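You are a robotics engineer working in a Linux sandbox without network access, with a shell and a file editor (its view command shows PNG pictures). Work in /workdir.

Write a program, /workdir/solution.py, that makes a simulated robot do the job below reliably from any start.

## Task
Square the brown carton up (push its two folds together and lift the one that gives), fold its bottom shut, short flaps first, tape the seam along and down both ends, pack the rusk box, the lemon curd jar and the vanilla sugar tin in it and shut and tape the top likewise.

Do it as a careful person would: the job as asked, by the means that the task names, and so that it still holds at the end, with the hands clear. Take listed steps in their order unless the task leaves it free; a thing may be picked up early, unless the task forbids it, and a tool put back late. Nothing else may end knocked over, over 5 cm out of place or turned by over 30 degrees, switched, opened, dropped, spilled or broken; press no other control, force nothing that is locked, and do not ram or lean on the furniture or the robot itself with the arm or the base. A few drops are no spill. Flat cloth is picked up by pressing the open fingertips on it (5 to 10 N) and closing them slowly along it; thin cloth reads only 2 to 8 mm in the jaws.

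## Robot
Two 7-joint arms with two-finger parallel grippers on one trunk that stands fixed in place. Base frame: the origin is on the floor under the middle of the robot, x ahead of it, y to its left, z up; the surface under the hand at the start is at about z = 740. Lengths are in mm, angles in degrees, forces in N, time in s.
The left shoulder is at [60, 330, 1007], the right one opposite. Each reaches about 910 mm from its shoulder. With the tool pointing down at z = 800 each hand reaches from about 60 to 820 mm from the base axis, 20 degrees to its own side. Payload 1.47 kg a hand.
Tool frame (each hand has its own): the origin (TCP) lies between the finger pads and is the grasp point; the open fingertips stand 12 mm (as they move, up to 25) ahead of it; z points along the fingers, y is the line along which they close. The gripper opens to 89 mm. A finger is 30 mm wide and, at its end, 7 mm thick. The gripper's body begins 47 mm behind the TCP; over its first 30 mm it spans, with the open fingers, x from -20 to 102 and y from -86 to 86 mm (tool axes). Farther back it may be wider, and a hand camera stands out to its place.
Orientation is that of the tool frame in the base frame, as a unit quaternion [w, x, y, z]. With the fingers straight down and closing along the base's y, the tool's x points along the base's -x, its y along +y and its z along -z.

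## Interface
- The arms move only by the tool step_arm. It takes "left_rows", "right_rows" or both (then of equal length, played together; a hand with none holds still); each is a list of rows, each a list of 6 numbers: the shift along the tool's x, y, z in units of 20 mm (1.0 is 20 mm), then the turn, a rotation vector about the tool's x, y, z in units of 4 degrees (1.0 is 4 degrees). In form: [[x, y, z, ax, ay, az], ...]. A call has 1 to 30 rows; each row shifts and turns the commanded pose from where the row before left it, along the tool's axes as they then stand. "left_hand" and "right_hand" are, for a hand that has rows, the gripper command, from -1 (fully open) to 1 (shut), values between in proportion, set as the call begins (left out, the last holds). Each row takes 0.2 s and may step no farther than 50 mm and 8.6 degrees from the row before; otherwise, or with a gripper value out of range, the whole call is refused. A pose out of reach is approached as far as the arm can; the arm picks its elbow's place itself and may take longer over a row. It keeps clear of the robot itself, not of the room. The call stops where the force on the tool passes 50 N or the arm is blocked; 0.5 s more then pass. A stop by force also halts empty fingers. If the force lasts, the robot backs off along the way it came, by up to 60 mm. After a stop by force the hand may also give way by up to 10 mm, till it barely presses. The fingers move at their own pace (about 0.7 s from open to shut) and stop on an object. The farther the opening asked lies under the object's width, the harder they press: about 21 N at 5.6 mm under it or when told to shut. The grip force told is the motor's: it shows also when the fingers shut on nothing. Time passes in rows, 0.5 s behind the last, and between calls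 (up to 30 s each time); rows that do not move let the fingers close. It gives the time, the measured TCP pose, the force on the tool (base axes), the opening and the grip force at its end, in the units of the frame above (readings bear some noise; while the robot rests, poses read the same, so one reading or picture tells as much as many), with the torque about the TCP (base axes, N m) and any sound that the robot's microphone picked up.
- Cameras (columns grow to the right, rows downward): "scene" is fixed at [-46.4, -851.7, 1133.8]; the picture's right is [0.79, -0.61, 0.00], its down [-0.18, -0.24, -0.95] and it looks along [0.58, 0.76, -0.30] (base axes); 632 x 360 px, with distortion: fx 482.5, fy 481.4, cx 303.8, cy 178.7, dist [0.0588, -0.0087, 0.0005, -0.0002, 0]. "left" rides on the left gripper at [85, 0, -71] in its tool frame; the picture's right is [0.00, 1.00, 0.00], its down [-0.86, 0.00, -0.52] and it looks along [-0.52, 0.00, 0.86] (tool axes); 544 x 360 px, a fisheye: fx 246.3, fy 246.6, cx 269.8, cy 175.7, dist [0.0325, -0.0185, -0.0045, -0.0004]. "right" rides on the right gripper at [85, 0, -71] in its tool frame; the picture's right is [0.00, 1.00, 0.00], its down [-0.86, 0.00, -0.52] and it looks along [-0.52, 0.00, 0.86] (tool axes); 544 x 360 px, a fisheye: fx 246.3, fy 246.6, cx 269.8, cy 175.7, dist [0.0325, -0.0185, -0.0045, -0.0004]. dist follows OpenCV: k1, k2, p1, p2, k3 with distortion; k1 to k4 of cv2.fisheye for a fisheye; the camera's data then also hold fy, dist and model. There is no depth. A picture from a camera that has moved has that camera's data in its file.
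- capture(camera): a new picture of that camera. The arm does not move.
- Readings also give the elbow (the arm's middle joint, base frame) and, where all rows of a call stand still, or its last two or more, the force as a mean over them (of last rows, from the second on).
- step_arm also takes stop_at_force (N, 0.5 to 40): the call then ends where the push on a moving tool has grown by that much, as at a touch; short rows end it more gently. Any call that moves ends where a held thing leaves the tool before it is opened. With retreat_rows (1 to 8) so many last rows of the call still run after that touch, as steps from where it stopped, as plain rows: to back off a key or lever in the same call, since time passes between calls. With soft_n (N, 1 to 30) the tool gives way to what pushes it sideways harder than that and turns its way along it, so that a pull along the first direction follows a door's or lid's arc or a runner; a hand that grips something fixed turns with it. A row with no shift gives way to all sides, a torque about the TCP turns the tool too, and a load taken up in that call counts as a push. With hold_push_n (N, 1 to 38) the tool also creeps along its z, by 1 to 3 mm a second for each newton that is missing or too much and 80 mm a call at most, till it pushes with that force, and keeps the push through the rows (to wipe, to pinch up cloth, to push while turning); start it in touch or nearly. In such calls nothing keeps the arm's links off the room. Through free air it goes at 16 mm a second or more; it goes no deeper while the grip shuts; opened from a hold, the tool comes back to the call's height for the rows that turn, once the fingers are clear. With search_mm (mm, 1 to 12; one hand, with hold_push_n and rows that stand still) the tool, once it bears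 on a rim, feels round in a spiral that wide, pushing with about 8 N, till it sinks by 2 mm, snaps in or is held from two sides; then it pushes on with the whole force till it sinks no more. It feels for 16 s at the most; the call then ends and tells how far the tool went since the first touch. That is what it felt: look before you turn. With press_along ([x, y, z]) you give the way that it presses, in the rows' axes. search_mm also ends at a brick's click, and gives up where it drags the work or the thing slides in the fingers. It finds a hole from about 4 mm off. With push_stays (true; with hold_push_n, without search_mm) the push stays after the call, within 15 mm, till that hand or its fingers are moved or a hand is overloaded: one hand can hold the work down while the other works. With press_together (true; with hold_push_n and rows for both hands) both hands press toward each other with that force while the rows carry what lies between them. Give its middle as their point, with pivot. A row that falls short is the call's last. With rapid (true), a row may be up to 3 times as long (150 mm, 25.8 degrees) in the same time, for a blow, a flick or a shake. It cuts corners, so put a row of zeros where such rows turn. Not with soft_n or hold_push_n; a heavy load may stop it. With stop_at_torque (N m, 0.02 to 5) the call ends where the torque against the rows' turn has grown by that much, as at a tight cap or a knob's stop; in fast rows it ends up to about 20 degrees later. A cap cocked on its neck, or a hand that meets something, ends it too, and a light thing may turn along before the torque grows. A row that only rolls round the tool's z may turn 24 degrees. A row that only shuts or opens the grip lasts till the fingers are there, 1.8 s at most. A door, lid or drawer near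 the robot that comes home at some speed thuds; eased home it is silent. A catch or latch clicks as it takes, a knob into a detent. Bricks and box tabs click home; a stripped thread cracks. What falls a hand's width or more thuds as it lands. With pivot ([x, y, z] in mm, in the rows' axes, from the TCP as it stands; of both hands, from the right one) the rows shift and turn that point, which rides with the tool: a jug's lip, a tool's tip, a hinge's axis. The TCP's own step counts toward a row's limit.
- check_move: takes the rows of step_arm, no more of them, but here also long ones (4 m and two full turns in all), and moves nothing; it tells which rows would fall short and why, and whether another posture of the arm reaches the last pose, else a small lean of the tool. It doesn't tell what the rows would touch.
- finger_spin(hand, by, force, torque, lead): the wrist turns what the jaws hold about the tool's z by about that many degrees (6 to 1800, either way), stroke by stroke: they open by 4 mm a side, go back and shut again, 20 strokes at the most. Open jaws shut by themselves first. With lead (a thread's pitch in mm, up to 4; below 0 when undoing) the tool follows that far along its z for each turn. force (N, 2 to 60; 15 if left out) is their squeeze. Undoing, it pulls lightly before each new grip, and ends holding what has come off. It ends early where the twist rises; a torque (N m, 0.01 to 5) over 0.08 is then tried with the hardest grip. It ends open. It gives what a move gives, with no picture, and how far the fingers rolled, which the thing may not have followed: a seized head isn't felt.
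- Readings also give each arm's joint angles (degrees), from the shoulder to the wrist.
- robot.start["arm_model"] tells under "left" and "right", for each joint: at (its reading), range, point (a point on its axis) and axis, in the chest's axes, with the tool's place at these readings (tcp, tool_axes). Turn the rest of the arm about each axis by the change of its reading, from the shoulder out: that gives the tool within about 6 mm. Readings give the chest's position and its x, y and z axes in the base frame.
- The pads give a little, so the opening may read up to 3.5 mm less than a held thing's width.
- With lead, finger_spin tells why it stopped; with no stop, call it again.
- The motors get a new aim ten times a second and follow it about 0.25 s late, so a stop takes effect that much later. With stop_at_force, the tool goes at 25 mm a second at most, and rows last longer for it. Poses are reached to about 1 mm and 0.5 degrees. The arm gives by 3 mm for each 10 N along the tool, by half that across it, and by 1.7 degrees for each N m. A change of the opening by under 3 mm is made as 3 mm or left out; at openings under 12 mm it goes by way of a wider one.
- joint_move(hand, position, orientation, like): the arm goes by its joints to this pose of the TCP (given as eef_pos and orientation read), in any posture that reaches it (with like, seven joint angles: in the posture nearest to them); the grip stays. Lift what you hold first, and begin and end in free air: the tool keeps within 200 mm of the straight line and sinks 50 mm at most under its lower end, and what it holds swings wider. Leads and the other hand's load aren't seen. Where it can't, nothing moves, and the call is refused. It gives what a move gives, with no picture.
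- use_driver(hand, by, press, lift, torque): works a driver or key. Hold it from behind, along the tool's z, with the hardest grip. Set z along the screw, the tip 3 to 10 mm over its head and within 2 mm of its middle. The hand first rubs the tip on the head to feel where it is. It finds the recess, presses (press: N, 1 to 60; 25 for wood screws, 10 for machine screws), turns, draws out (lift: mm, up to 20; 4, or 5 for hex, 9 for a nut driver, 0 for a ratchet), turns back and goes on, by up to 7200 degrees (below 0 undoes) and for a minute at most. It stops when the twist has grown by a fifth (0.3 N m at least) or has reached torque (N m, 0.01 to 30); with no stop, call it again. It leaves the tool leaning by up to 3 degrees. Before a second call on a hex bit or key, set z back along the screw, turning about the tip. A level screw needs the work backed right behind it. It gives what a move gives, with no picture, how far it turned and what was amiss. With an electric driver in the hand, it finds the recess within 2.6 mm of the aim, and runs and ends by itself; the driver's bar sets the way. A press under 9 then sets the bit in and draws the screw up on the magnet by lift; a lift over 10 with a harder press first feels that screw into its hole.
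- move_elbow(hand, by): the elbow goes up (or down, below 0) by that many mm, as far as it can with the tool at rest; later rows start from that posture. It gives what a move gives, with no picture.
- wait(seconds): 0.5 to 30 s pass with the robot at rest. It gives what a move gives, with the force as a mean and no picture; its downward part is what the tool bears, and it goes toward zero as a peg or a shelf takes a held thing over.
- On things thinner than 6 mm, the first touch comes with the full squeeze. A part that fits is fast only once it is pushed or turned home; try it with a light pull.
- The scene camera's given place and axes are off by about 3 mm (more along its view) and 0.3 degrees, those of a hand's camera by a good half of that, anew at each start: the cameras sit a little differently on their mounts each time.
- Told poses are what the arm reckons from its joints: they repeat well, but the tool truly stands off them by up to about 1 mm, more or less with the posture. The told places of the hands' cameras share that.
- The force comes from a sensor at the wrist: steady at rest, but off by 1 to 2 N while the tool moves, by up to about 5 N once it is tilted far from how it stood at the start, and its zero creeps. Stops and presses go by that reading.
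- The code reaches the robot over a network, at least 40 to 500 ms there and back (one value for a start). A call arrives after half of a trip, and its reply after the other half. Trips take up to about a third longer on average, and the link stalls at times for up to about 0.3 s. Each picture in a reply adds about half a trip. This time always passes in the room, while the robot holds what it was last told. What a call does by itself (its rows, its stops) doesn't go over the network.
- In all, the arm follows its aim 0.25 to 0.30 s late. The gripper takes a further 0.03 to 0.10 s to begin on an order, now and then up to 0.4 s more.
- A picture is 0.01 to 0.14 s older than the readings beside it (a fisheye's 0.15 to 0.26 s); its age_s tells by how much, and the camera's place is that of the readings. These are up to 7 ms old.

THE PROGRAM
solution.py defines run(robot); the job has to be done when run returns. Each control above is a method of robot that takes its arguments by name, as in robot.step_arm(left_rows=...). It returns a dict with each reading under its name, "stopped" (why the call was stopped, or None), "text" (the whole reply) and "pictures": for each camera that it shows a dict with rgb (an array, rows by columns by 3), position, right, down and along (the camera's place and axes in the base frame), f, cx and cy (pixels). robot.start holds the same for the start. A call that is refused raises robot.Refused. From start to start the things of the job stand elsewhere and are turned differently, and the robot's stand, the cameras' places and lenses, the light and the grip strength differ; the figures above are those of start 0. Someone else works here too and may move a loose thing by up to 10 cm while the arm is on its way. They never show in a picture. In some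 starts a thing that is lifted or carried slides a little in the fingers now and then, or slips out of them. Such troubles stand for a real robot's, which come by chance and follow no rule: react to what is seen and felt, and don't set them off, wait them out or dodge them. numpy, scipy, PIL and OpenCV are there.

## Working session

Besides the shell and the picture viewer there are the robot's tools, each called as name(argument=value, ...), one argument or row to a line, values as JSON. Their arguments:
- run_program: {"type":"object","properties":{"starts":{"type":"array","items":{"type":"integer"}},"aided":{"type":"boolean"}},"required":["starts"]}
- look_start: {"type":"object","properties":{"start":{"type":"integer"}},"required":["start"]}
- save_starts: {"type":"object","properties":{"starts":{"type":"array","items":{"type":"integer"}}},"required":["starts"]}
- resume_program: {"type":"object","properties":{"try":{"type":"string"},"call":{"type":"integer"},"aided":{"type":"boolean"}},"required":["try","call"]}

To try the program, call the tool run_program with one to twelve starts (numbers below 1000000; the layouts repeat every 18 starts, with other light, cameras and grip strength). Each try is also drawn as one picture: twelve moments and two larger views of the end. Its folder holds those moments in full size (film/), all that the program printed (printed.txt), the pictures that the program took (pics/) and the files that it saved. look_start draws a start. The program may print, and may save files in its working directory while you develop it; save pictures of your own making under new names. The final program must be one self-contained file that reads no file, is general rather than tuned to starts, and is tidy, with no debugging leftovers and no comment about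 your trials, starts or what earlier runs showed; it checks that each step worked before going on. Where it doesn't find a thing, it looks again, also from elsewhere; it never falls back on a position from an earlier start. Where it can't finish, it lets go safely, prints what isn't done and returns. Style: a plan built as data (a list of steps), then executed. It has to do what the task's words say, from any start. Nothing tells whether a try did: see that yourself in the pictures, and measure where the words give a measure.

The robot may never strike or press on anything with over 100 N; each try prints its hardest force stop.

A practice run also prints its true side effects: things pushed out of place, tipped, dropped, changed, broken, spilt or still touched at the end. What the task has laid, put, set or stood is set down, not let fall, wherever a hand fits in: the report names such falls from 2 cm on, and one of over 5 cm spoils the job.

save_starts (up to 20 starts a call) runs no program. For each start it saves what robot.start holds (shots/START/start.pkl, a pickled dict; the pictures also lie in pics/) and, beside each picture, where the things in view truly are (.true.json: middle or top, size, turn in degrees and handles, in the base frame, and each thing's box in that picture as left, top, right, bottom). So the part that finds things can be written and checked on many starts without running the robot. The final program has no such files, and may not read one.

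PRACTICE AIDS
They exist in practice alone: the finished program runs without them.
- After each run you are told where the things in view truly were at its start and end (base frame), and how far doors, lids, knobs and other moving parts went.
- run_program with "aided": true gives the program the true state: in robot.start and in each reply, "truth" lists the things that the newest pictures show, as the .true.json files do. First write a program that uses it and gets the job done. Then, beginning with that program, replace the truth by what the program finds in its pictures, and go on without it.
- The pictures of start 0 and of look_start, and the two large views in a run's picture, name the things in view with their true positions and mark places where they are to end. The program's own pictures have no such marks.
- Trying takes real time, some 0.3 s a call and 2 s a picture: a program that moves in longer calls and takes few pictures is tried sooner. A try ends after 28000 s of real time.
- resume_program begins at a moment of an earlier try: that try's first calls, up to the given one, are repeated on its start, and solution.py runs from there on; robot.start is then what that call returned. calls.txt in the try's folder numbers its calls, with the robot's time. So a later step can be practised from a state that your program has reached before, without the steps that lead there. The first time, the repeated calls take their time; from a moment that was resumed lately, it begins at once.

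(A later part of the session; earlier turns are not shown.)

run_program(
  starts=[4000,4001,4002,4003,4004,4005,4006,4007,4008,4009,4010,4011],
)

```text
start 4000: the program ran to its end; ended at 1199 s after 450 calls; force stops 0; side effects: none; picture: runs/088_start4000/film.png
truly, at the start (base frame, mm): brown carton middle [508.0, -181.0, 742.0], turned -66.0 degrees; rusk box middle [490.0, 55.0, 770.0], turned 127.0 degrees; brown carton inside top [467.0, -199.0, 818.0], turned -66.0 degrees; lemon curd jar middle [571.0, 96.0, 772.0], turned 124.0 degrees; vanilla sugar tin middle [635.0, 163.0, 770.0], turned 124.0 degrees; brown carton front bottom flap middle [427.0, -217.0, 742.0], turned to 0.0 degrees (shut 90.0, open 0.0); brown carton left bottom flap middle [416.0, -183.0, 748.0], turned to 0.0 degrees (shut 90.0, open 0.0); brown carton back bottom flap middle [487.0, -354.0, 751.0], turned to 0.0 degrees (shut 90.0, open 0.0); brown carton left wall middle [494.0, -149.0, 748.0], turned to 2.0 degrees (shut 90.0, open 0.0); brown carton back wall middle [568.0, -319.0, 751.0], turned to 178.0 degrees (shut 90.0, open 0.0); brown carton left top flap middle [572.0, -115.0, 748.0], turned to 0.0 degrees (shut 90.0, open 0.0); brown carton front top flap middle [590.0, -146.0, 742.0], turned to 0.0 degrees (shut 90.0, open 0.0); brown carton back top flap middle [649.0, -283.0, 751.0], turned to 0.0 degrees (shut 90.0, open 0.0); gift board middle [565.0, 105.0, 745.0], turned 124.0 degrees; red tape gun middle [575.0, -608.0, 769.0], turned 19.0 degrees
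truly, at the end (base frame, mm): brown carton middle [495.0, -179.0, 792.0], turned -95.0 degrees; brown carton right top flap middle [413.0, -242.0, 839.0], turned to 90.0 degrees (shut 90.0, open 0.0); brown carton right wall middle [408.0, -280.0, 792.0], turned to 92.2 degrees (shut 90.0, open 0.0); red tape gun middle [572.0, -608.0, 769.0], turned 19.0 degrees; brown carton front top flap middle [457.0, -175.0, 843.0], turned to 90.2 degrees (shut 90.0, open 0.0); brown carton back top flap middle [381.0, -162.0, 843.0], turned to 90.3 degrees (shut 90.0, open 0.0); brown carton back wall middle [343.0, -158.0, 792.0], turned to 87.8 degrees (shut 90.0, open 0.0); brown carton left top flap middle [424.0, -95.0, 839.0], turned to 90.0 degrees (shut 90.0, open 0.0)
truly, parts that move: brown carton front bottom flap turns from 90 (shut) to 0 (open) degrees: 0 at the start, 0 to 90.6 on the way, 90 at the end; brown carton left bottom flap turns from 90 (shut) to 0 (open) degrees: 0 at the start, 0 to 136.2 on the way, 89.7 at the end; brown carton back bottom flap turns from 90 (shut) to 0 (open) degrees: 0 at the start, -0.7 to 90.3 on the way, 90 at the end; brown carton left wall turns from 90 (shut) to 0 (open) degrees: 2 at the start, 2 to 135 on the way, 92.2 at the end; brown carton back wall turns from 90 (shut) to 0 (open) degrees: 178 at the start, 45 to 178 on the way, 87.8 at the end; brown carton left top flap turns from 90 (shut) to 0 (open) degrees: 0 at the start, 0 to 96.3 on the way, 90 at the end; brown carton front top flap turns from 90 (shut) to 0 (open) degrees: 0 at the start, -95.2 to 90.3 on the way, 90.2 at the end; brown carton back top flap turns from 90 (shut) to 0 (open) degrees: 0 at the start, -95.1 to 90.5 on the way, 90.3 at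 the end
Could not fold the short bottom flaps: a short flap is not folded in.
Could not spread the long top flaps: a hand met something on its way.
The carton is packed, shut and taped.

start 4001: the program ran to its end; ended at 992 s after 407 calls; force stops 0; side effects: none; picture: runs/088_start4001/film.png
truly, at the start (base frame, mm): brown carton middle [516.0, -166.0, 742.0], turned -79.0 degrees; rusk box middle [466.0, 81.0, 770.0], turned 164.0 degrees; brown carton inside top [473.0, -175.0, 818.0], turned -79.0 degrees; lemon curd jar middle [504.0, 163.0, 772.0], turned 161.0 degrees; vanilla sugar tin middle [515.0, 254.0, 770.0], turned 161.0 degrees; gift board middle [495.0, 166.0, 745.0], turned 161.0 degrees; brown carton left bottom flap middle [426.0, -148.0, 748.0], turned to 0.0 degrees (shut 90.0, open 0.0); brown carton front bottom flap middle [429.0, -183.0, 742.0], turned to 0.0 degrees (shut 90.0, open 0.0); brown carton back bottom flap middle [458.0, -330.0, 751.0], turned to 0.0 degrees (shut 90.0, open 0.0); brown carton left wall middle [510.0, -132.0, 748.0], turned to 2.0 degrees (shut 90.0, open 0.0); brown carton back wall middle [545.0, -313.0, 751.0], turned to 178.0 degrees (shut 90.0, open 0.0); brown carton left top flap middle [593.0, -116.0, 748.0], turned to 0.0 degrees (shut 90.0, open 0.0); carton leaflet middle [787.0, 82.0, 873.0], turned -74.0 degrees; brown carton front top flap middle [604.0, -149.0, 742.0], turned to 0.0 degrees (shut 90.0, open 0.0); brown carton back top flap middle [632.0, -297.0, 751.0], turned to 0.0 degrees (shut 90.0, open 0.0); red tape gun middle [439.0, -541.0, 769.0], turned 8.0 degrees
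truly, at the end (base frame, mm): brown carton middle [523.0, -181.0, 792.0], turned -96.0 degrees; red tape gun middle [437.0, -541.0, 769.0], turned 8.0 degrees; brown carton right top flap middle [441.0, -243.0, 839.0], turned to 90.0 degrees (shut 90.0, open 0.0); brown carton right wall middle [436.0, -281.0, 792.0], turned to 92.2 degrees (shut 90.0, open 0.0); brown carton front top flap middle [485.0, -177.0, 843.0], turned to 90.1 degrees (shut 90.0, open 0.0); brown carton back top flap middle [409.0, -163.0, 843.0], turned to 90.3 degrees (shut 90.0, open 0.0); brown carton back wall middle [371.0, -159.0, 792.0], turned to 87.8 degrees (shut 90.0, open 0.0); checked napkin middle [575.0, -794.0, 758.0], its own corners [[612.0, -761.0, 741.0], [671.0, -852.0, 741.0], [587.0, -891.0, 741.0], [445.0, -685.0, 741.0]], 28% lying open; gift board middle [495.0, 166.0, 745.0], turned 161.0 degrees
truly, parts that move: brown carton left bottom flap turns from 90 (shut) to 0 (open) degrees: 0 at the start, 0 to 128.3 on the way, 89.7 at the end; brown carton front bottom flap turns from 90 (shut) to 0 (open) degrees: 0 at the start, 0 to 90.7 on the way, 90 at the end; brown carton back bottom flap turns from 90 (shut) to 0 (open) degrees: 0 at the start, 0 to 90.3 on the way, 90 at the end; brown carton left wall turns from 90 (shut) to 0 (open) degrees: 2 at the start, 2 to 135 on the way, 92.2 at the end; brown carton back wall turns from 90 (shut) to 0 (open) degrees: 178 at the start, 45 to 178 on the way, 87.8 at the end; brown carton left top flap turns from 90 (shut) to 0 (open) degrees: 0 at the start, 0 to 96.6 on the way, 90 at the end; brown carton front top flap turns from 90 (shut) to 0 (open) degrees: 0 at the start, -95.4 to 90.3 on the way, 90.1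 at the end; brown carton back top flap turns from 90 (shut) to 0 (open) degrees: 0 at the start, -94.9 to 90.5 on the way, 90.3 at the end
The carton is packed, shut and taped.

start 4002: the program ran to its end; ended at 1020 s after 413 calls; force stops 0; side effects: none; picture: runs/088_start4002/film.png
truly, at the start (base frame, mm): brown carton middle [435.0, -2.0, 742.0], turned -81.0 degrees; rusk box middle [429.0, 245.0, 770.0], turned 96.0 degrees; brown carton inside top [391.0, -9.0, 818.0], turned -81.0 degrees; lemon curd jar middle [519.0, 239.0, 772.0], turned 93.0 degrees; vanilla sugar tin middle [608.0, 263.0, 770.0], turned 93.0 degrees; brown carton back wall middle [458.0, -150.0, 751.0], turned to 178.0 degrees (shut 90.0, open 0.0); brown carton back top flap middle [546.0, -137.0, 751.0], turned to 0.0 degrees (shut 90.0, open 0.0); brown carton back bottom flap middle [370.0, -163.0, 751.0], turned to 0.0 degrees (shut 90.0, open 0.0); brown carton left wall middle [430.0, 33.0, 748.0], turned to 2.0 degrees (shut 90.0, open 0.0); brown carton front top flap middle [523.0, 12.0, 742.0], turned to 0.0 degrees (shut 90.0, open 0.0); brown carton front bottom flap middle [347.0, -15.0, 742.0], turned to 0.0 degrees (shut 90.0, open 0.0); brown carton left top flap middle [514.0, 46.0, 748.0], turned to 0.0 degrees (shut 90.0, open 0.0); brown carton left bottom flap middle [346.0, 20.0, 748.0], turned to 0.0 degrees (shut 90.0, open 0.0); gift board middle [519.0, 249.0, 745.0], turned 93.0 degrees; red tape gun middle [462.0, -427.0, 769.0], turned 17.0 degrees
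truly, at the end (base frame, mm): brown carton middle [503.0, -178.0, 792.0], turned -95.0 degrees; red tape gun middle [460.0, -429.0, 769.0], turned 18.0 degrees; brown carton right top flap middle [422.0, -243.0, 839.0], turned to 90.0 degrees (shut 90.0, open 0.0); brown carton right wall middle [418.0, -281.0, 792.0], turned to 92.2 degrees (shut 90.0, open 0.0); checked napkin middle [575.0, -694.0, 758.0], its own corners [[612.0, -661.0, 741.0], [671.0, -752.0, 741.0], [587.0, -791.0, 741.0], [445.0, -585.0, 741.0]], 28% lying open; brown carton front top flap middle [465.0, -175.0, 843.0], turned to 90.3 degrees (shut 90.0, open 0.0); brown carton back top flap middle [389.0, -163.0, 843.0], turned to 90.3 degrees (shut 90.0, open 0.0); gift board middle [519.0, 249.0, 745.0], turned 93.0 degrees; brown carton back wall middle [350.0, -160.0, 792.0], turned to 87.8 degrees (shut 90.0, open 0.0); brown carton left top flap middle [431.0, -96.0, 839.0], turned to 90.0 degrees (shut 90.0, open 0.0)
truly, parts that move: brown carton back wall turns from 90 (shut) to 0 (open) degrees: 178 at the start, 45 to 178 on the way, 87.8 at the end; brown carton back top flap turns from 90 (shut) to 0 (open) degrees: 0 at the start, -94.7 to 90.5 on the way, 90.3 at the end; brown carton back bottom flap turns from 90 (shut) to 0 (open) degrees: 0 at the start, -0.8 to 90.3 on the way, 90 at the end; brown carton left wall turns from 90 (shut) to 0 (open) degrees: 2 at the start, 2 to 135 on the way, 92.2 at the end; brown carton front top flap turns from 90 (shut) to 0 (open) degrees: 0 at the start, -95.3 to 90.3 on the way, 90.3 at the end; brown carton front bottom flap turns from 90 (shut) to 0 (open) degrees: 0 at the start, 0 to 90.5 on the way, 90 at the end; brown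 carton left top flap turns from 90 (shut) to 0 (open) degrees: 0 at the start, 0 to 96 on the way, 90 at the end; brown carton left bottom flap turns from 90 (shut) to 0 (open) degrees: 0 at the start, 0 to 134.7 on the way, 89.7 at the end
The carton is packed, shut and taped.

start 4003: the program ran to its end; ended at 1032 s after 441 calls; force stops 0; side effects: none; picture: runs/088_start4003/film.png
truly, at the start (base frame, mm): brown carton middle [426.0, -73.0, 742.0], turned -110.0 degrees; rusk box middle [342.0, 162.0, 770.0], turned 156.0 degrees; brown carton inside top [384.0, -57.0, 818.0], turned -110.0 degrees; lemon curd jar middle [392.0, 238.0, 772.0], turned 153.0 degrees; vanilla sugar tin middle [415.0, 327.0, 770.0], turned 153.0 degrees; brown carton left wall middle [438.0, -40.0, 748.0], turned to 2.0 degrees (shut 90.0, open 0.0); brown carton front top flap middle [509.0, -103.0, 742.0], turned to 0.0 degrees (shut 90.0, open 0.0); brown carton left top flap middle [518.0, -69.0, 748.0], turned to 0.0 degrees (shut 90.0, open 0.0); brown carton back wall middle [374.0, -213.0, 751.0], turned to 178.0 degrees (shut 90.0, open 0.0); brown carton back top flap middle [458.0, -244.0, 751.0], turned to 0.0 degrees (shut 90.0, open 0.0); gift board middle [383.0, 242.0, 745.0], turned 153.0 degrees; brown carton left bottom flap middle [359.0, -10.0, 748.0], turned to 0.0 degrees (shut 90.0, open 0.0); brown carton front bottom flap middle [343.0, -42.0, 742.0], turned to 0.0 degrees (shut 90.0, open 0.0); brown carton back bottom flap middle [291.0, -182.0, 751.0], turned to 0.0 degrees (shut 90.0, open 0.0); carton leaflet middle [762.0, 159.0, 873.0], turned -89.0 degrees; red tape gun middle [424.0, -430.0, 769.0], turned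 -1.0 degrees
truly, at the end (base frame, mm): brown carton middle [509.0, -179.0, 792.0], turned -96.0 degrees; red tape gun middle [420.0, -427.0, 769.0], turned -1.0 degrees; brown carton right top flap middle [427.0, -241.0, 839.0], turned to 90.0 degrees (shut 90.0, open 0.0); brown carton right wall middle [422.0, -279.0, 792.0], turned to 92.3 degrees (shut 90.0, open 0.0); checked napkin middle [525.0, -694.0, 758.0], its own corners [[562.0, -661.0, 741.0], [621.0, -752.0, 741.0], [537.0, -791.0, 741.0], [395.0, -585.0, 741.0]], 28% lying open; brown carton front top flap middle [471.0, -175.0, 843.0], turned to 90.1 degrees (shut 90.0, open 0.0); gift board middle [383.0, 243.0, 745.0], turned 153.0 degrees; brown carton back top flap middle [395.0, -161.0, 843.0], turned to 90.3 degrees (shut 90.0, open 0.0); brown carton back wall middle [357.0, -157.0, 792.0], turned to 87.7 degrees (shut 90.0, open 0.0); brown carton left top flap middle [439.0, -95.0, 839.0], turned to 89.9 degrees (shut 90.0, open 0.0)
truly, parts that move: brown carton left wall turns from 90 (shut) to 0 (open) degrees: 2 at the start, 2 to 135 on the way, 92.3 at the end; brown carton front top flap turns from 90 (shut) to 0 (open) degrees: 0 at the start, -94.8 to 90.3 on the way, 90.1 at the end; brown carton left top flap turns from 90 (shut) to 0 (open) degrees: 0 at the start, 0 to 96.9 on the way, 89.9 at the end; brown carton back wall turns from 90 (shut) to 0 (open) degrees: 178 at the start, 45 to 178 on the way, 87.7 at the end; brown carton back top flap turns from 90 (shut) to 0 (open) degrees: 0 at the start, -94.2 to 90.5 on the way, 90.3 at the end; brown carton left bottom flap turns from 90 (shut) to 0 (open) degrees: 0 at the start, 0 to 129.5 on the way, 89.7 at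 the end; brown carton front bottom flap turns from 90 (shut) to 0 (open) degrees: 0 at the start, 0 to 90.6 on the way, 90 at the end; brown carton back bottom flap turns from 90 (shut) to 0 (open) degrees: 0 at the start, 0 to 90.3 on the way, 90 at the end
Could not pack the lemon curd jar: the fingers do not get round the lemon curd jar.
The carton is packed, shut and taped.

start 4004: the program ran to its end; ended at 1095 s after 420 calls; force stops 0; side effects: none; picture: runs/088_start4004/film.png
truly, at the start (base frame, mm): brown carton middle [498.0, -124.0, 742.0], turned -121.0 degrees; rusk box middle [620.0, 194.0, 770.0], turned -90.0 degrees; brown carton inside top [460.0, -100.0, 818.0], turned -121.0 degrees; lemon curd jar middle [531.0, 210.0, 772.0], turned -93.0 degrees; vanilla sugar tin middle [440.0, 195.0, 770.0], turned -93.0 degrees; brown carton front bottom flap middle [422.0, -77.0, 742.0], turned to 0.0 degrees (shut 90.0, open 0.0); brown carton left wall middle [516.0, -94.0, 748.0], turned to 2.0 degrees (shut 90.0, open 0.0); brown carton left bottom flap middle [444.0, -49.0, 748.0], turned to 0.0 degrees (shut 90.0, open 0.0); brown carton back wall middle [420.0, -252.0, 751.0], turned to 178.0 degrees (shut 90.0, open 0.0); gift board middle [530.0, 200.0, 745.0], turned -93.0 degrees; brown carton back bottom flap middle [344.0, -205.0, 751.0], turned to 0.0 degrees (shut 90.0, open 0.0); brown carton front top flap middle [574.0, -170.0, 742.0], turned to 0.0 degrees (shut 90.0, open 0.0); brown carton left top flap middle [589.0, -138.0, 748.0], turned to 0.0 degrees (shut 90.0, open 0.0); brown carton back top flap middle [496.0, -298.0, 751.0], turned to 0.0 degrees (shut 90.0, open 0.0); carton leaflet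 middle [854.0, 82.0, 873.0], turned -110.0 degrees; red tape gun middle [538.0, -469.0, 769.0], turned 8.0 degrees
truly, at the end (base frame, mm): brown carton middle [501.0, -178.0, 792.0], turned -95.0 degrees; red tape gun middle [534.0, -467.0, 769.0], turned 9.0 degrees; brown carton right top flap middle [420.0, -242.0, 839.0], turned to 89.9 degrees (shut 90.0, open 0.0); brown carton right wall middle [415.0, -280.0, 792.0], turned to 92.2 degrees (shut 90.0, open 0.0); brown carton front top flap middle [463.0, -175.0, 843.0], turned to 90.3 degrees (shut 90.0, open 0.0); brown carton back top flap middle [386.0, -162.0, 843.0], turned to 90.3 degrees (shut 90.0, open 0.0); brown carton back wall middle [348.0, -159.0, 792.0], turned to 87.8 degrees (shut 90.0, open 0.0); checked napkin middle [625.0, -744.0, 758.0], its own corners [[662.0, -711.0, 741.0], [721.0, -802.0, 741.0], [637.0, -841.0, 741.0], [495.0, -635.0, 741.0]], 28% lying open; gift board middle [530.0, 200.0, 745.0], turned -93.0 degrees; brown carton left top flap middle [429.0, -95.0, 839.0], turned to 89.9 degrees (shut 90.0, open 0.0)
truly, parts that move: brown carton front bottom flap turns from 90 (shut) to 0 (open) degrees: 0 at the start, 0 to 90.7 on the way, 90 at the end; brown carton left wall turns from 90 (shut) to 0 (open) degrees: 2 at the start, 2 to 135 on the way, 92.2 at the end; brown carton left bottom flap turns from 90 (shut) to 0 (open) degrees: 0 at the start, 0 to 133.2 on the way, 89.7 at the end; brown carton back wall turns from 90 (shut) to 0 (open) degrees: 178 at the start, 45 to 178 on the way, 87.8 at the end; brown carton back bottom flap turns from 90 (shut) to 0 (open) degrees: 0 at the start, 0 to 90.3 on the way, 90 at the end; brown carton front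 top flap turns from 90 (shut) to 0 (open) degrees: 0 at the start, -95.5 to 90.3 on the way, 90.3 at the end; brown carton left top flap turns from 90 (shut) to 0 (open) degrees: 0 at the start, 0 to 96.8 on the way, 89.9 at the end; brown carton back top flap turns from 90 (shut) to 0 (open) degrees: 0 at the start, -95.6 to 90.5 on the way, 90.3 at the end
The carton is packed, shut and taped.

start 4005: the program ran to its end; ended at 1080 s after 423 calls; force stops 0; side effects: none; picture: runs/088_start4005/film.png
truly, at the start (base frame, mm): brown carton middle [382.0, -175.0, 742.0], turned -83.0 degrees; rusk box middle [475.0, 64.0, 770.0], turned -84.0 degrees; brown carton inside top [338.0, -181.0, 818.0], turned -83.0 degrees; lemon curd jar middle [384.0, 70.0, 772.0], turned -87.0 degrees; vanilla sugar tin middle [296.0, 45.0, 770.0], turned -87.0 degrees; brown carton back wall middle [402.0, -324.0, 751.0], turned to 178.0 degrees (shut 90.0, open 0.0); brown carton back top flap middle [490.0, -312.0, 751.0], turned to 0.0 degrees (shut 90.0, open 0.0); brown carton back bottom flap middle [314.0, -335.0, 751.0], turned to 0.0 degrees (shut 90.0, open 0.0); carton leaflet middle [733.0, -15.0, 873.0], turned -73.0 degrees; gift board middle [385.0, 60.0, 745.0], turned -87.0 degrees; brown carton front top flap middle [471.0, -164.0, 742.0], turned to 0.0 degrees (shut 90.0, open 0.0); red tape gun middle [380.0, -574.0, 769.0], turned 11.0 degrees; brown carton left wall middle [378.0, -140.0, 748.0], turned to 2.0 degrees (shut 90.0, open 0.0); brown carton left top flap middle [462.0, -129.0, 748.0], turned to 0.0 degrees (shut 90.0, open 0.0); brown carton front bottom flap middle [294.0, -187.0, 742.0], turned to 0.0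 degrees (shut 90.0, open 0.0); brown carton left bottom flap middle [294.0, -151.0, 748.0], turned to 0.0 degrees (shut 90.0, open 0.0)
truly, at the end (base frame, mm): brown carton middle [510.0, -224.0, 792.0], turned -97.0 degrees; red tape gun middle [377.0, -572.0, 769.0], turned 12.0 degrees; brown carton right top flap middle [427.0, -285.0, 839.0], turned to 89.9 degrees (shut 90.0, open 0.0); brown carton right wall middle [421.0, -323.0, 792.0], turned to 92.2 degrees (shut 90.0, open 0.0); brown carton front top flap middle [472.0, -219.0, 843.0], turned to 90.1 degrees (shut 90.0, open 0.0); brown carton back top flap middle [396.0, -204.0, 843.0], turned to 90.2 degrees (shut 90.0, open 0.0); brown carton back wall middle [359.0, -200.0, 792.0], turned to 87.8 degrees (shut 90.0, open 0.0); brown carton left top flap middle [442.0, -139.0, 839.0], turned to 89.9 degrees (shut 90.0, open 0.0)
truly, parts that move: brown carton back wall turns from 90 (shut) to 0 (open) degrees: 178 at the start, 45 to 178 on the way, 87.8 at the end; brown carton back top flap turns from 90 (shut) to 0 (open) degrees: 0 at the start, -94.5 to 90.3 on the way, 90.2 at the end; brown carton back bottom flap turns from 90 (shut) to 0 (open) degrees: 0 at the start, 0 to 90.3 on the way, 90 at the end; brown carton front top flap turns from 90 (shut) to 0 (open) degrees: 0 at the start, -95.4 to 90.3 on the way, 90.1 at the end; brown carton left wall turns from 90 (shut) to 0 (open) degrees: 2 at the start, 2 to 135 on the way, 92.2 at the end; brown carton left top flap turns from 90 (shut) to 0 (open) degrees: 0 at the start, 0 to 97.8 on the way, 89.9 at the end; brown carton front bottom flap turns from 90 (shut) to 0 (open) degrees: 0 at the start, 0 to 90.7 on the way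, 90 at the end; brown carton left bottom flap turns from 90 (shut) to 0 (open) degrees: 0 at the start, 0 to 127.5 on the way, 89.7 at the end
The carton is packed, shut and taped.

start 4006: the program ran to its end; ended at 809 s after 357 calls; force stops 0; side effects: none; picture: runs/088_start4006/film.png
truly, at the start (base frame, mm): brown carton middle [459.0, -179.0, 742.0], turned -95.0 degrees; rusk box middle [599.0, 102.0, 770.0], turned -80.0 degrees; brown carton inside top [415.0, -175.0, 818.0], turned -95.0 degrees; lemon curd jar middle [508.0, 101.0, 772.0], turned -83.0 degrees; vanilla sugar tin middle [421.0, 70.0, 770.0], turned -83.0 degrees; gift board middle [510.0, 91.0, 745.0], turned -83.0 degrees; brown carton back bottom flap middle [357.0, -321.0, 751.0], turned to 0.0 degrees (shut 90.0, open 0.0); brown carton back wall middle [446.0, -329.0, 751.0], turned to 178.0 degrees (shut 90.0, open 0.0); brown carton front bottom flap middle [371.0, -171.0, 742.0], turned to 0.0 degrees (shut 90.0, open 0.0); brown carton left bottom flap middle [378.0, -137.0, 748.0], turned to 0.0 degrees (shut 90.0, open 0.0); brown carton left wall middle [462.0, -144.0, 748.0], turned to 2.0 degrees (shut 90.0, open 0.0); brown carton back top flap middle [534.0, -337.0, 751.0], turned to 0.0 degrees (shut 90.0, open 0.0); brown carton front top flap middle [548.0, -187.0, 742.0], turned to 0.0 degrees (shut 90.0, open 0.0); brown carton left top flap middle [547.0, -152.0, 748.0], turned to 0.0 degrees (shut 90.0, open 0.0); carton leaflet middle [813.0, 23.0, 873.0], turned -93.0 degrees; red tape gun middle [418.0, -563.0, 769.0], turned 0.0 degrees
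truly, at the end (base frame, mm): brown carton middle [491.0, -178.0, 792.0], turned -96.0 degrees; rusk box middle [570.0, 111.0, 770.0], turned -81.0 degrees; lemon curd jar middle [503.0, 100.0, 772.0], turned -83.0 degrees; vanilla sugar tin middle [421.0, 70.0, 770.0], turned -83.0 degrees; brown carton right top flap middle [403.0, -277.0, 877.0], turned to -0.0 degrees (shut 90.0, open 0.0); brown carton right wall middle [403.0, -277.0, 792.0], turned to 92.3 degrees (shut 90.0, open 0.0); brown carton front top flap middle [521.0, -181.0, 867.0], turned to -51.1 degrees (shut 90.0, open 0.0); brown carton right bottom flap middle [409.0, -239.0, 746.0], turned to 89.9 degrees (shut 90.0, open 0.0); brown carton back top flap middle [309.0, -151.0, 867.0], turned to -51.8 degrees (shut 90.0, open 0.0); red tape gun middle [694.0, -594.0, 769.0], turned 4.0 degrees; brown carton back wall middle [339.0, -154.0, 792.0], turned to 87.7 degrees (shut 90.0, open 0.0); brown carton front bottom flap middle [453.0, -173.0, 742.0], turned to 90.2 degrees (shut 90.0, open 0.0); brown carton back bottom flap middle [377.0, -158.0, 742.0], turned to 90.2 degrees (shut 90.0, open 0.0)
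truly, parts that move: brown carton back bottom flap turns from 90 (shut) to 0 (open) degrees: 0 at the start, 0 to 90.3 on the way, 90.2 at the end; brown carton back wall turns from 90 (shut) to 0 (open) degrees: 178 at the start, 45 to 178 on the way, 87.7 at the end; brown carton front bottom flap turns from 90 (shut) to 0 (open) degrees: 0 at the start, 0 to 90.6 on the way, 90.2 at the end; brown carton left bottom flap turns from 90 (shut) to 0 (open) degrees: 0 at the start, 0 to 128.9 on the way, 89.9 at the end; brown carton left wall turns from 90 (shut) to 0 (open) degrees: 2 at the start, 2 to 135 on the way, 92.3 at the end; brown carton back top flap turns from 90 (shut) to 0 (open) degrees: 0 at the start, -95.5 to 5.1 on the way, -51.8 at the end; brown carton front top flap turns from 90 (shut) to 0 (open) degrees: 0 at the start, -94.2 to 1 on the way, -51.1 at the end; brown carton left top flap turns from 90 (shut) to 0 (open) degrees: 0 at the start, 0 to 0 on the way, 0 at the end
Could not pack the rusk box: the fingers do not get round the rusk box.
Could not pack the rusk box: the fingers do not get round the rusk box.
Could not pack the rusk box: the fingers do not get round the rusk box.
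Could not pack the rusk box: the fingers do not get round the rusk box.
Could not pack the rusk box: the fingers do not get round the rusk box.
Not done: pack the rusk box; pack the lemon curd jar; pack the vanilla sugar tin; raise the long top flaps; fold the short top flaps; have the tape gun at hand; fold the long top flaps; tape the top seam and both ends; put the tape gun down; have the tape gun out of the way; check the tape on the top; put the tape gun back; take the hands clear.

start 4007: the program ran to its end; ended at 990 s after 414 calls; force stops 0; side effects: none; picture: runs/088_start4007/film.png
truly, at the start (base frame, mm): brown carton middle [381.0, -183.0, 742.0], turned -78.0 degrees; rusk box middle [307.0, 105.0, 770.0], turned 75.0 degrees; brown carton inside top [337.0, -193.0, 818.0], turned -78.0 degrees; lemon curd jar middle [389.0, 68.0, 772.0], turned 72.0 degrees; vanilla sugar tin middle [481.0, 59.0, 770.0], turned 72.0 degrees; brown carton back top flap middle [499.0, -311.0, 751.0], turned to 0.0 degrees (shut 90.0, open 0.0); brown carton back wall middle [413.0, -330.0, 751.0], turned to 178.0 degrees (shut 90.0, open 0.0); gift board middle [392.0, 78.0, 745.0], turned 72.0 degrees; brown carton right wall middle [420.0, -365.0, 744.0], turned to 2.0 degrees (shut 90.0, open 0.0); brown carton back bottom flap middle [326.0, -349.0, 751.0], turned to 0.0 degrees (shut 90.0, open 0.0); brown carton right bottom flap middle [337.0, -382.0, 744.0], turned to -0.0 degrees (shut 90.0, open 0.0); red tape gun middle [421.0, -555.0, 769.0], turned 19.0 degrees; brown carton front top flap middle [468.0, -165.0, 742.0], turned to 0.0 degrees (shut 90.0, open 0.0); brown carton left top flap middle [457.0, -131.0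, 748.0], turned to 0.0 degrees (shut 90.0, open 0.0); brown carton left wall middle [374.0, -149.0, 748.0], turned to 2.0 degrees (shut 90.0, open 0.0); brown carton front bottom flap middle [294.0, -202.0, 742.0], turned to 0.0 degrees (shut 90.0, open 0.0)
truly, at the end (base frame, mm): brown carton middle [505.0, -184.0, 792.0], turned -95.0 degrees; red tape gun middle [418.0, -555.0, 769.0], turned 19.0 degrees; brown carton right top flap middle [424.0, -248.0, 839.0], turned to 90.0 degrees (shut 90.0, open 0.0); brown carton right wall middle [419.0, -286.0, 792.0], turned to 92.2 degrees (shut 90.0, open 0.0); brown carton front top flap middle [467.0, -181.0, 843.0], turned to 90.2 degrees (shut 90.0, open 0.0); brown carton back top flap middle [391.0, -168.0, 843.0], turned to 90.3 degrees (shut 90.0, open 0.0); brown carton back wall middle [352.0, -165.0, 792.0], turned to 87.8 degrees (shut 90.0, open 0.0); brown carton left top flap middle [434.0, -101.0, 839.0], turned to 90.0 degrees (shut 90.0, open 0.0)
truly, parts that move: brown carton back top flap turns from 90 (shut) to 0 (open) degrees: 0 at the start, -95.8 to 90.5 on the way, 90.3 at the end; brown carton back wall turns from 90 (shut) to 0 (open) degrees: 178 at the start, 45 to 178 on the way, 87.8 at the end; brown carton right wall turns from 90 (shut) to 0 (open) degrees: 2 at the start, 2 to 135 on the way, 92.2 at the end; brown carton back bottom flap turns from 90 (shut) to 0 (open) degrees: 0 at the start, -1 to 90.3 on the way, 90 at the end; brown carton right bottom flap turns from 90 (shut) to 0 (open) degrees: -0 at the start, -0 to 130.1 on the way, 89.7 at the end; brown carton front top flap turns from 90 (shut) to 0 (open) degrees: 0 at the start, -95.3 to 90.3 on the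 way, 90.2 at the end; brown carton left top flap turns from 90 (shut) to 0 (open) degrees: 0 at the start, 0 to 96.1 on the way, 90 at the end; brown carton left wall turns from 90 (shut) to 0 (open) degrees: 2 at the start, 2 to 135 on the way, 92.2 at the end
The carton is packed, shut and taped.

start 4008: the program ran to its end; ended at 1103 s after 418 calls; force stops 0; side effects: none; picture: runs/088_start4008/film.png
truly, at the start (base frame, mm): brown carton middle [423.0, -40.0, 742.0], turned -98.0 degrees; rusk box middle [451.0, 213.0, 770.0], turned -117.0 degrees; brown carton inside top [379.0, -34.0, 818.0], turned -98.0 degrees; lemon curd jar middle [378.0, 266.0, 772.0], turned -120.0 degrees; vanilla sugar tin middle [289.0, 293.0, 770.0], turned -120.0 degrees; brown carton front top flap middle [511.0, -52.0, 742.0], turned to 0.0 degrees (shut 90.0, open 0.0); brown carton left wall middle [428.0, -6.0, 748.0], turned to 2.0 degrees (shut 90.0, open 0.0); brown carton left top flap middle [512.0, -17.0, 748.0], turned to 0.0 degrees (shut 90.0, open 0.0); brown carton back wall middle [402.0, -189.0, 751.0], turned to 178.0 degrees (shut 90.0, open 0.0); brown carton back top flap middle [490.0, -201.0, 751.0], turned to 0.0 degrees (shut 90.0, open 0.0); brown carton front bottom flap middle [335.0, -28.0, 742.0], turned to 0.0 degrees (shut 90.0, open 0.0); brown carton left bottom flap middle [343.0, 6.0, 748.0], turned to 0.0 degrees (shut 90.0, open 0.0); brown carton back bottom flap middle [314.0, -177.0, 751.0], turned to 0.0 degrees (shut 90.0, open 0.0); gift board middle [373.0, 257.0, 745.0], turned -120.0 degrees; red tape gun middle [416.0, -403.0, 769.0], turned -1.0 degrees; carton leaflet middle [782.0, 150.0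, 873.0], turned -109.0 degrees
truly, at the end (base frame, mm): brown carton middle [515.0, -172.0, 792.0], turned -94.0 degrees; red tape gun middle [413.0, -400.0, 769.0], turned 0.0 degrees; brown carton right top flap middle [435.0, -237.0, 839.0], turned to 89.9 degrees (shut 90.0, open 0.0); brown carton right wall middle [430.0, -275.0, 792.0], turned to 92.2 degrees (shut 90.0, open 0.0); checked napkin middle [525.0, -694.0, 758.0], its own corners [[562.0, -661.0, 741.0], [621.0, -752.0, 741.0], [537.0, -791.0, 741.0], [395.0, -585.0, 741.0]], 28% lying open; gift board middle [373.0, 257.0, 745.0], turned -120.0 degrees; brown carton front top flap middle [477.0, -169.0, 843.0], turned to 90.1 degrees (shut 90.0, open 0.0); brown carton back top flap middle [400.0, -157.0, 843.0], turned to 90.2 degrees (shut 90.0, open 0.0); brown carton back wall middle [362.0, -154.0, 792.0], turned to 87.8 degrees (shut 90.0, open 0.0)
truly, parts that move: brown carton front top flap turns from 90 (shut) to 0 (open) degrees: 0 at the start, -95.5 to 90.3 on the way, 90.1 at the end; brown carton left wall turns from 90 (shut) to 0 (open) degrees: 2 at the start, 2 to 135 on the way, 92.2 at the end; brown carton left top flap turns from 90 (shut) to 0 (open) degrees: 0 at the start, 0 to 96 on the way, 89.9 at the end; brown carton back wall turns from 90 (shut) to 0 (open) degrees: 178 at the start, 45 to 178 on the way, 87.8 at the end; brown carton back top flap turns from 90 (shut) to 0 (open) degrees: 0 at the start, -95.2 to 90.5 on the way, 90.2 at the end; brown carton front bottom flap turns from 90 (shut) to 0 (open) degrees: 0 at the start, 0 to 90.6 on the way, 90 at the end; brown carton left bottom flap turns from 90 (shut) to 0 (open) degrees: 0 at the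 start, 0 to 126.7 on the way, 89.7 at the end; brown carton back bottom flap turns from 90 (shut) to 0 (open) degrees: 0 at the start, 0 to 90.3 on the way, 90 at the end
The carton is packed, shut and taped.

start 4009: the program ran to its end; ended at 1000 s after 421 calls; force stops 0; side effects: none; picture: runs/088_start4009/film.png
truly, at the start (base frame, mm): brown carton middle [385.0, -81.0, 742.0], turned -86.0 degrees; rusk box middle [323.0, 290.0, 770.0], turned 15.0 degrees; brown carton inside top [340.0, -83.0, 818.0], turned -86.0 degrees; lemon curd jar middle [332.0, 200.0, 772.0], turned 12.0 degrees; vanilla sugar tin middle [371.0, 116.0, 770.0], turned 12.0 degrees; brown carton front top flap middle [473.0, -75.0, 742.0], turned to 0.0 degrees (shut 90.0, open 0.0); brown carton left top flap middle [467.0, -40.0, 748.0], turned to 0.0 degrees (shut 90.0, open 0.0); brown carton back top flap middle [483.0, -224.0, 751.0], turned to 0.0 degrees (shut 90.0, open 0.0); brown carton back wall middle [394.0, -230.0, 751.0], turned to 178.0 degrees (shut 90.0, open 0.0); brown carton left wall middle [383.0, -46.0, 748.0], turned to 2.0 degrees (shut 90.0, open 0.0); gift board middle [342.0, 202.0, 745.0], turned 12.0 degrees; brown carton front bottom flap middle [296.0, -86.0, 742.0], turned to 0.0 degrees (shut 90.0, open 0.0); brown carton left bottom flap middle [298.0, -51.0, 748.0], turned to 0.0 degrees (shut 90.0, open 0.0); brown carton back bottom flap middle [306.0, -236.0, 751.0], turned to 0.0 degrees (shut 90.0, open 0.0); red tape gun middle [398.0, -406.0, 769.0], turned -1.0 degrees; carton leaflet middle [735.0, 90.0, 873.0], turned -86.0 degrees
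truly, at the end (base frame, mm): brown carton middle [506.0, -180.0, 792.0], turned -96.0 degrees; red tape gun middle [396.0, -405.0, 769.0], turned 0.0 degrees; brown carton right top flap middle [424.0, -243.0, 839.0], turned to 90.0 degrees (shut 90.0, open 0.0); brown carton right wall middle [418.0, -281.0, 792.0], turned to 92.3 degrees (shut 90.0, open 0.0); checked napkin middle [525.0, -694.0, 758.0], its own corners [[562.0, -661.0, 741.0], [621.0, -752.0, 741.0], [537.0, -791.0, 741.0], [395.0, -585.0, 741.0]], 28% lying open; brown carton front top flap middle [468.0, -176.0, 843.0], turned to 90.2 degrees (shut 90.0, open 0.0); brown carton back top flap middle [391.0, -163.0, 843.0], turned to 90.3 degrees (shut 90.0, open 0.0); gift board middle [342.0, 202.0, 745.0], turned 12.0 degrees; brown carton back wall middle [353.0, -159.0, 792.0], turned to 87.7 degrees (shut 90.0, open 0.0); brown carton left top flap middle [435.0, -96.0, 839.0], turned to 90.0 degrees (shut 90.0, open 0.0)
truly, parts that move: brown carton front top flap turns from 90 (shut) to 0 (open) degrees: 0 at the start, -94.3 to 90.3 on the way, 90.2 at the end; brown carton left top flap turns from 90 (shut) to 0 (open) degrees: 0 at the start, 0 to 95.1 on the way, 90 at the end; brown carton back top flap turns from 90 (shut) to 0 (open) degrees: 0 at the start, -95.1 to 90.4 on the way, 90.3 at the end; brown carton back wall turns from 90 (shut) to 0 (open) degrees: 178 at the start, 45 to 178 on the way, 87.7 at the end; brown carton left wall turns from 90 (shut) to 0 (open) degrees: 2 at the start, 2 to 135 on the way, 92.3 at the end; brown carton front bottom flap turns from 90 (shut) to 0 (open) degrees: 0 at the start, 0 to 90.6 on the way, 90 at the end; brown carton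 left bottom flap turns from 90 (shut) to 0 (open) degrees: 0 at the start, 0 to 131 on the way, 89.7 at the end; brown carton back bottom flap turns from 90 (shut) to 0 (open) degrees: 0 at the start, -2.5 to 90.3 on the way, 90 at the end
The carton is packed, shut and taped.

start 4010: the program ran to its end; ended at 1118 s after 414 calls; force stops 0; side effects: none; picture: runs/088_start4010/film.png
truly, at the start (base frame, mm): brown carton middle [452.0, -45.0, 742.0], turned -66.0 degrees; rusk box middle [410.0, 215.0, 770.0], turned 129.0 degrees; brown carton inside top [411.0, -63.0, 818.0], turned -66.0 degrees; lemon curd jar middle [488.0, 261.0, 772.0], turned 126.0 degrees; vanilla sugar tin middle [549.0, 330.0, 770.0], turned 126.0 degrees; brown carton left wall middle [438.0, -13.0, 748.0], turned to 2.0 degrees (shut 90.0, open 0.0); gift board middle [482.0, 269.0, 745.0], turned 126.0 degrees; brown carton back wall middle [512.0, -183.0, 751.0], turned to 178.0 degrees (shut 90.0, open 0.0); brown carton front bottom flap middle [371.0, -81.0, 742.0], turned to 0.0 degrees (shut 90.0, open 0.0); brown carton left bottom flap middle [360.0, -47.0, 748.0], turned to 0.0 degrees (shut 90.0, open 0.0); brown carton back bottom flap middle [431.0, -218.0, 751.0], turned to 0.0 degrees (shut 90.0, open 0.0); brown carton front top flap middle [534.0, -10.0, 742.0], turned to 0.0 degrees (shut 90.0, open 0.0); brown carton left top flap middle [516.0, 21.0, 748.0], turned to 0.0 degrees (shut 90.0, open 0.0); brown carton back top flap middle [594.0, -147.0, 751.0], turned to 0.0 degrees (shut 90.0, open 0.0); red tape gun middle [480.0, -418.0, 769.0], turned 1.0 degrees; carton leaflet middle [802.0, 180.0, 873.0], turned -85.0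 degrees
truly, at the end (base frame, mm): brown carton middle [510.0, -175.0, 792.0], turned -95.0 degrees; red tape gun middle [478.0, -415.0, 769.0], turned 1.0 degrees; brown carton right top flap middle [429.0, -239.0, 839.0], turned to 89.9 degrees (shut 90.0, open 0.0); brown carton right wall middle [424.0, -277.0, 792.0], turned to 92.2 degrees (shut 90.0, open 0.0); gift board middle [482.0, 269.0, 745.0], turned 126.0 degrees; checked napkin middle [575.0, -694.0, 758.0], its own corners [[612.0, -661.0, 741.0], [671.0, -752.0, 741.0], [587.0, -791.0, 741.0], [445.0, -585.0, 741.0]], 28% lying open; brown carton front top flap middle [472.0, -172.0, 843.0], turned to 90.2 degrees (shut 90.0, open 0.0); brown carton back top flap middle [395.0, -159.0, 843.0], turned to 90.3 degrees (shut 90.0, open 0.0); brown carton back wall middle [357.0, -156.0, 792.0], turned to 87.8 degrees (shut 90.0, open 0.0)
truly, parts that move: brown carton left wall turns from 90 (shut) to 0 (open) degrees: 2 at the start, 2 to 135 on the way, 92.2 at the end; brown carton back wall turns from 90 (shut) to 0 (open) degrees: 178 at the start, 45 to 178 on the way, 87.8 at the end; brown carton front bottom flap turns from 90 (shut) to 0 (open) degrees: 0 at the start, 0 to 90.6 on the way, 90 at the end; brown carton left bottom flap turns from 90 (shut) to 0 (open) degrees: 0 at the start, 0 to 124.1 on the way, 89.7 at the end; brown carton back bottom flap turns from 90 (shut) to 0 (open) degrees: 0 at the start, -1.3 to 90.3 on the way, 90 at the end; brown carton front top flap turns from 90 (shut) to 0 (open) degrees: 0 at the start, -95.1 to 90.3 on the way, 90.2 at the end; brown carton left top flap turns from 90 (shut) to 0 (open) degrees: 0 at the start, 0 to 96.6 on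 the way, 89.9 at the end; brown carton back top flap turns from 90 (shut) to 0 (open) degrees: 0 at the start, -94.5 to 90.5 on the way, 90.3 at the end
The carton is packed, shut and taped.

start 4011: the program ran to its end; ended at 1053 s after 418 calls; force stops 0; side effects: none; picture: runs/088_start4011/film.png
truly, at the start (base frame, mm): brown carton middle [413.0, -229.0, 742.0], turned -99.0 degrees; rusk box middle [390.0, 33.0, 770.0], turned 135.0 degrees; brown carton inside top [369.0, -222.0, 818.0], turned -99.0 degrees; lemon curd jar middle [464.0, 86.0, 772.0], turned 132.0 degrees; vanilla sugar tin middle [517.0, 161.0, 770.0], turned 132.0 degrees; gift board middle [457.0, 93.0, 745.0], turned 132.0 degrees; brown carton left wall middle [419.0, -194.0, 748.0], turned to 2.0 degrees (shut 90.0, open 0.0); brown carton left bottom flap middle [335.0, -180.0, 748.0], turned to 0.0 degrees (shut 90.0, open 0.0); brown carton front bottom flap middle [326.0, -215.0, 742.0], turned to 0.0 degrees (shut 90.0, open 0.0); brown carton left top flap middle [503.0, -208.0, 748.0], turned to 0.0 degrees (shut 90.0, open 0.0); brown carton front top flap middle [501.0, -243.0, 742.0], turned to 0.0 degrees (shut 90.0, open 0.0); brown carton back wall middle [389.0, -377.0, 751.0], turned to 178.0 degrees (shut 90.0, open 0.0); brown carton back bottom flap middle [302.0, -362.0, 751.0], turned to 0.0 degrees (shut 90.0, open 0.0); brown carton back top flap middle [477.0, -391.0, 751.0], turned to 0.0 degrees (shut 90.0, open 0.0); brown carton right wall middle [384.0, -412.0, 744.0], turned to 2.0 degrees (shut 90.0, open 0.0); brown carton right bottom flap middle [300.0, -398.0, 744.0], turned to -0.0 degrees (shut 90.0, open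 0.0)
truly, at the end (base frame, mm): brown carton middle [501.0, -222.0, 792.0], turned -97.0 degrees; red tape gun middle [369.0, -608.0, 769.0], turned 9.0 degrees; brown carton right top flap middle [418.0, -283.0, 839.0], turned to 90.0 degrees (shut 90.0, open 0.0); brown carton right wall middle [412.0, -321.0, 792.0], turned to 92.2 degrees (shut 90.0, open 0.0); brown carton front top flap middle [463.0, -217.0, 843.0], turned to 90.1 degrees (shut 90.0, open 0.0); brown carton back top flap middle [387.0, -202.0, 843.0], turned to 90.3 degrees (shut 90.0, open 0.0); brown carton back wall middle [349.0, -198.0, 792.0], turned to 87.8 degrees (shut 90.0, open 0.0); brown carton left top flap middle [432.0, -136.0, 839.0], turned to 90.0 degrees (shut 90.0, open 0.0)
truly, parts that move: brown carton left wall turns from 90 (shut) to 0 (open) degrees: 2 at the start, 2 to 135 on the way, 92.2 at the end; brown carton left bottom flap turns from 90 (shut) to 0 (open) degrees: 0 at the start, 0 to 131.1 on the way, 89.7 at the end; brown carton front bottom flap turns from 90 (shut) to 0 (open) degrees: 0 at the start, 0 to 90.6 on the way, 90 at the end; brown carton left top flap turns from 90 (shut) to 0 (open) degrees: 0 at the start, 0 to 95.2 on the way, 90 at the end; brown carton front top flap turns from 90 (shut) to 0 (open) degrees: 0 at the start, -95 to 90.3 on the way, 90.1 at the end; brown carton back wall turns from 90 (shut) to 0 (open) degrees: 178 at the start, 45 to 178 on the way, 87.8 at the end; brown carton back bottom flap turns from 90 (shut) to 0 (open) degrees: 0 at the start, -0.9 to 90.3 on the way, 90 at the end; brown carton back top flap turns from 90 (shut) to 0 (open) degrees: 0 at the start, -95.8 to 90.4 on the way, 90.3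 at the end
The carton is packed, shut and taped.
```

```bash
cd /workdir && python tapes.py 088 && cp tmp/v.png tmp/v1.png; for r in 4000 4003 4006; do ls runs/088_start$r/pics/*.png | xargs -n1 basename | sed 's/.png//; s/_right/r/; s/_left/l/' | tr '\n' ' '; echo; done
```

```text
000l 000r 000_scene 005l 008l 010l 014l 018l 022r 025r 030r 037r 048r 061r 096r 099r 116r 120r 132r 136r 144r 155r 159r 178r 184r 190r 195r 199r 224r 235r 240l 242r 246r 261r 266r 280r 284r 293r 306r 309r 314l 318l 333r 335r 341l 346r 359r 361r 367l 371l 385r 387r 399r 401r 412r 415r 433r 437r 443r 448r 452r 475r 485r 489l 491r 496r 501r 
000l 000r 000_scene 004l 006l 008l 013r 016r 022r 027r 039r 052r 087r 090r 106r 109r 121r 125r 146r 150r 157r 162r 166r 191r 202r 206l 208r 212r 228r 231r 245r 248r 262r 264r 270l 277r 290r 292r 297l 303r 311r 317l 322l 327r 345r 347r 353l 357l 372r 374r 386r 389r 399r 403r 421r 425r 431r 435r 439r 464r 474r 478l 480r 484r 489r 
000l 000r 000_scene 005l 010l 014l 016l 020r 023r 029r 034r 045r 057r 093r 096r 112r 114r 126r 129r 152r 158r 167r 171r 173r 182r 189r 193r 198r 222r 233r 237l 239r 243r 259r 261r 277r 279r 292r 296r 302l 306l 315r 320l 324l 338r 343l 348l 362r 369l 373l 386r 393l 397l 
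```

View /workdir/tmp/v1.png

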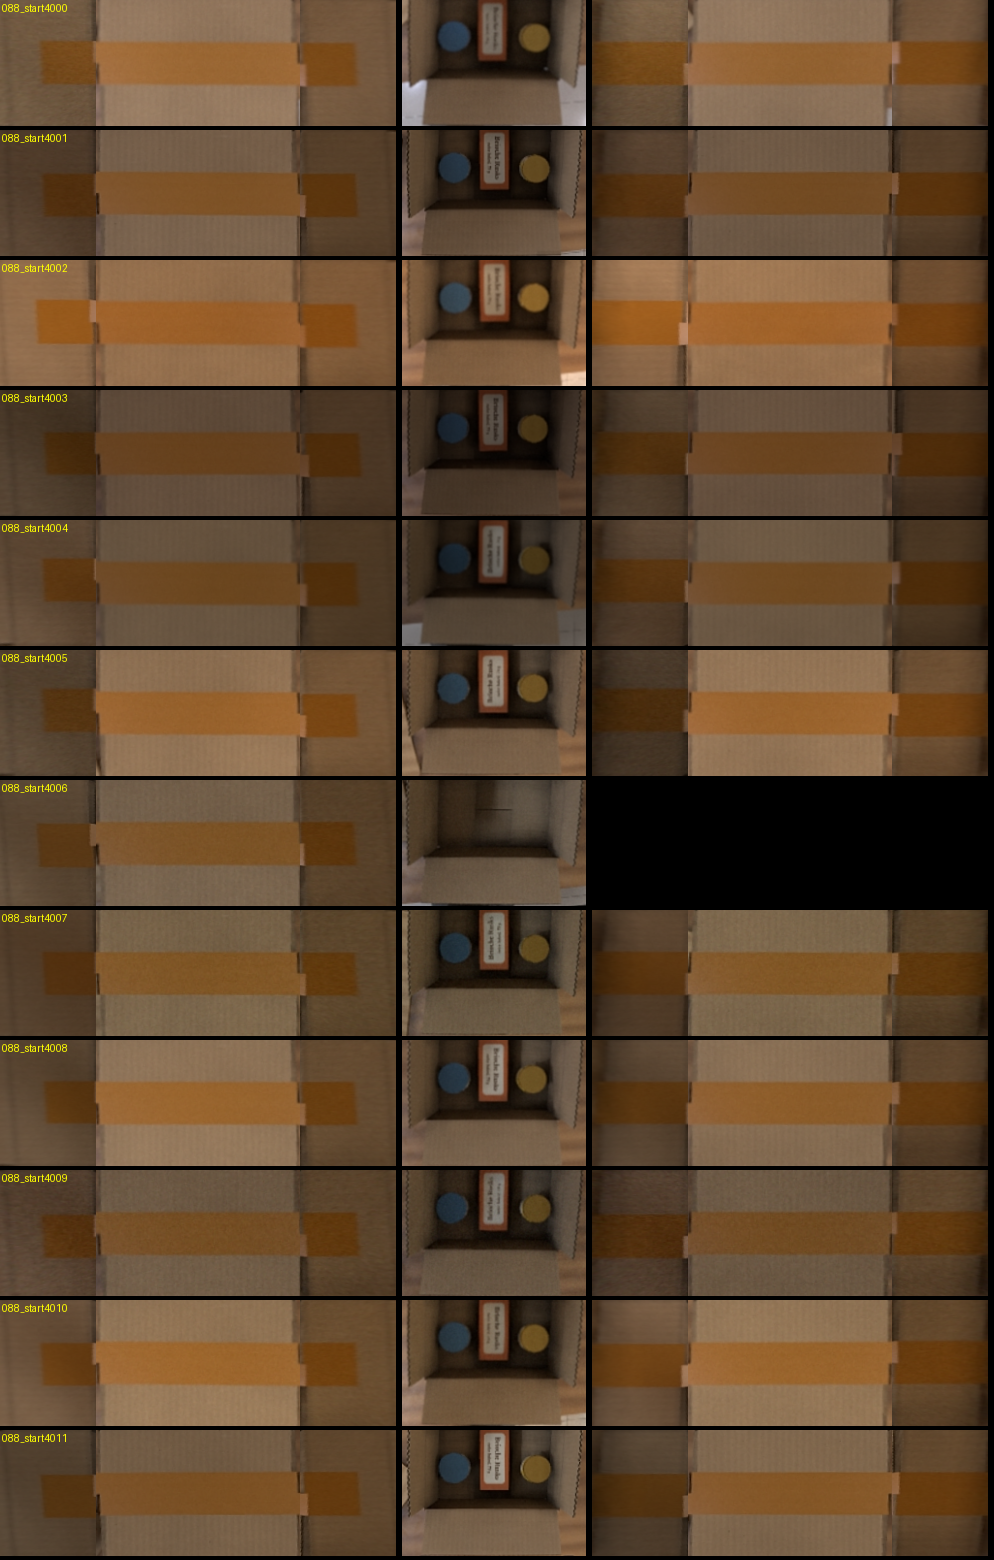

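```bash
cd /workdir; python - <<'E'
from PIL import Image,ImageDraw
L=[(4006,'005_left'),(4006,'302_left'),(4006,'306_left'),(4006,'397_left'),(4003,'297_left'),(4003,'303_right'),(4003,'322_left'),(4003,'327_left'),(4000,'132_right'),(4000,'136_right'),(4000,'144_right'),(4000,'155_right'),(4000,'159_right'),(4000,'280_right'),(4000,'284_right'),(4000,'293_right')]
import os
w=408;h=270;o=Image.new('RGB',(w*4,h*4))
for k,(r,n) in enumerate(L):
    f=f'runs/088_start{r}/pics/{n}.png'
    if not os.path.exists(f): f=f.replace('left','right')
    im=Image.open(f).convert('RGB').resize((w,h));ImageDraw.Draw(im).text((4,4),f'{r} {n}',fill='yellow');o.paste(im,(k%4*w,k//4*h))
o.save('tmp/v.png')
E
```

```text
(no output)
```

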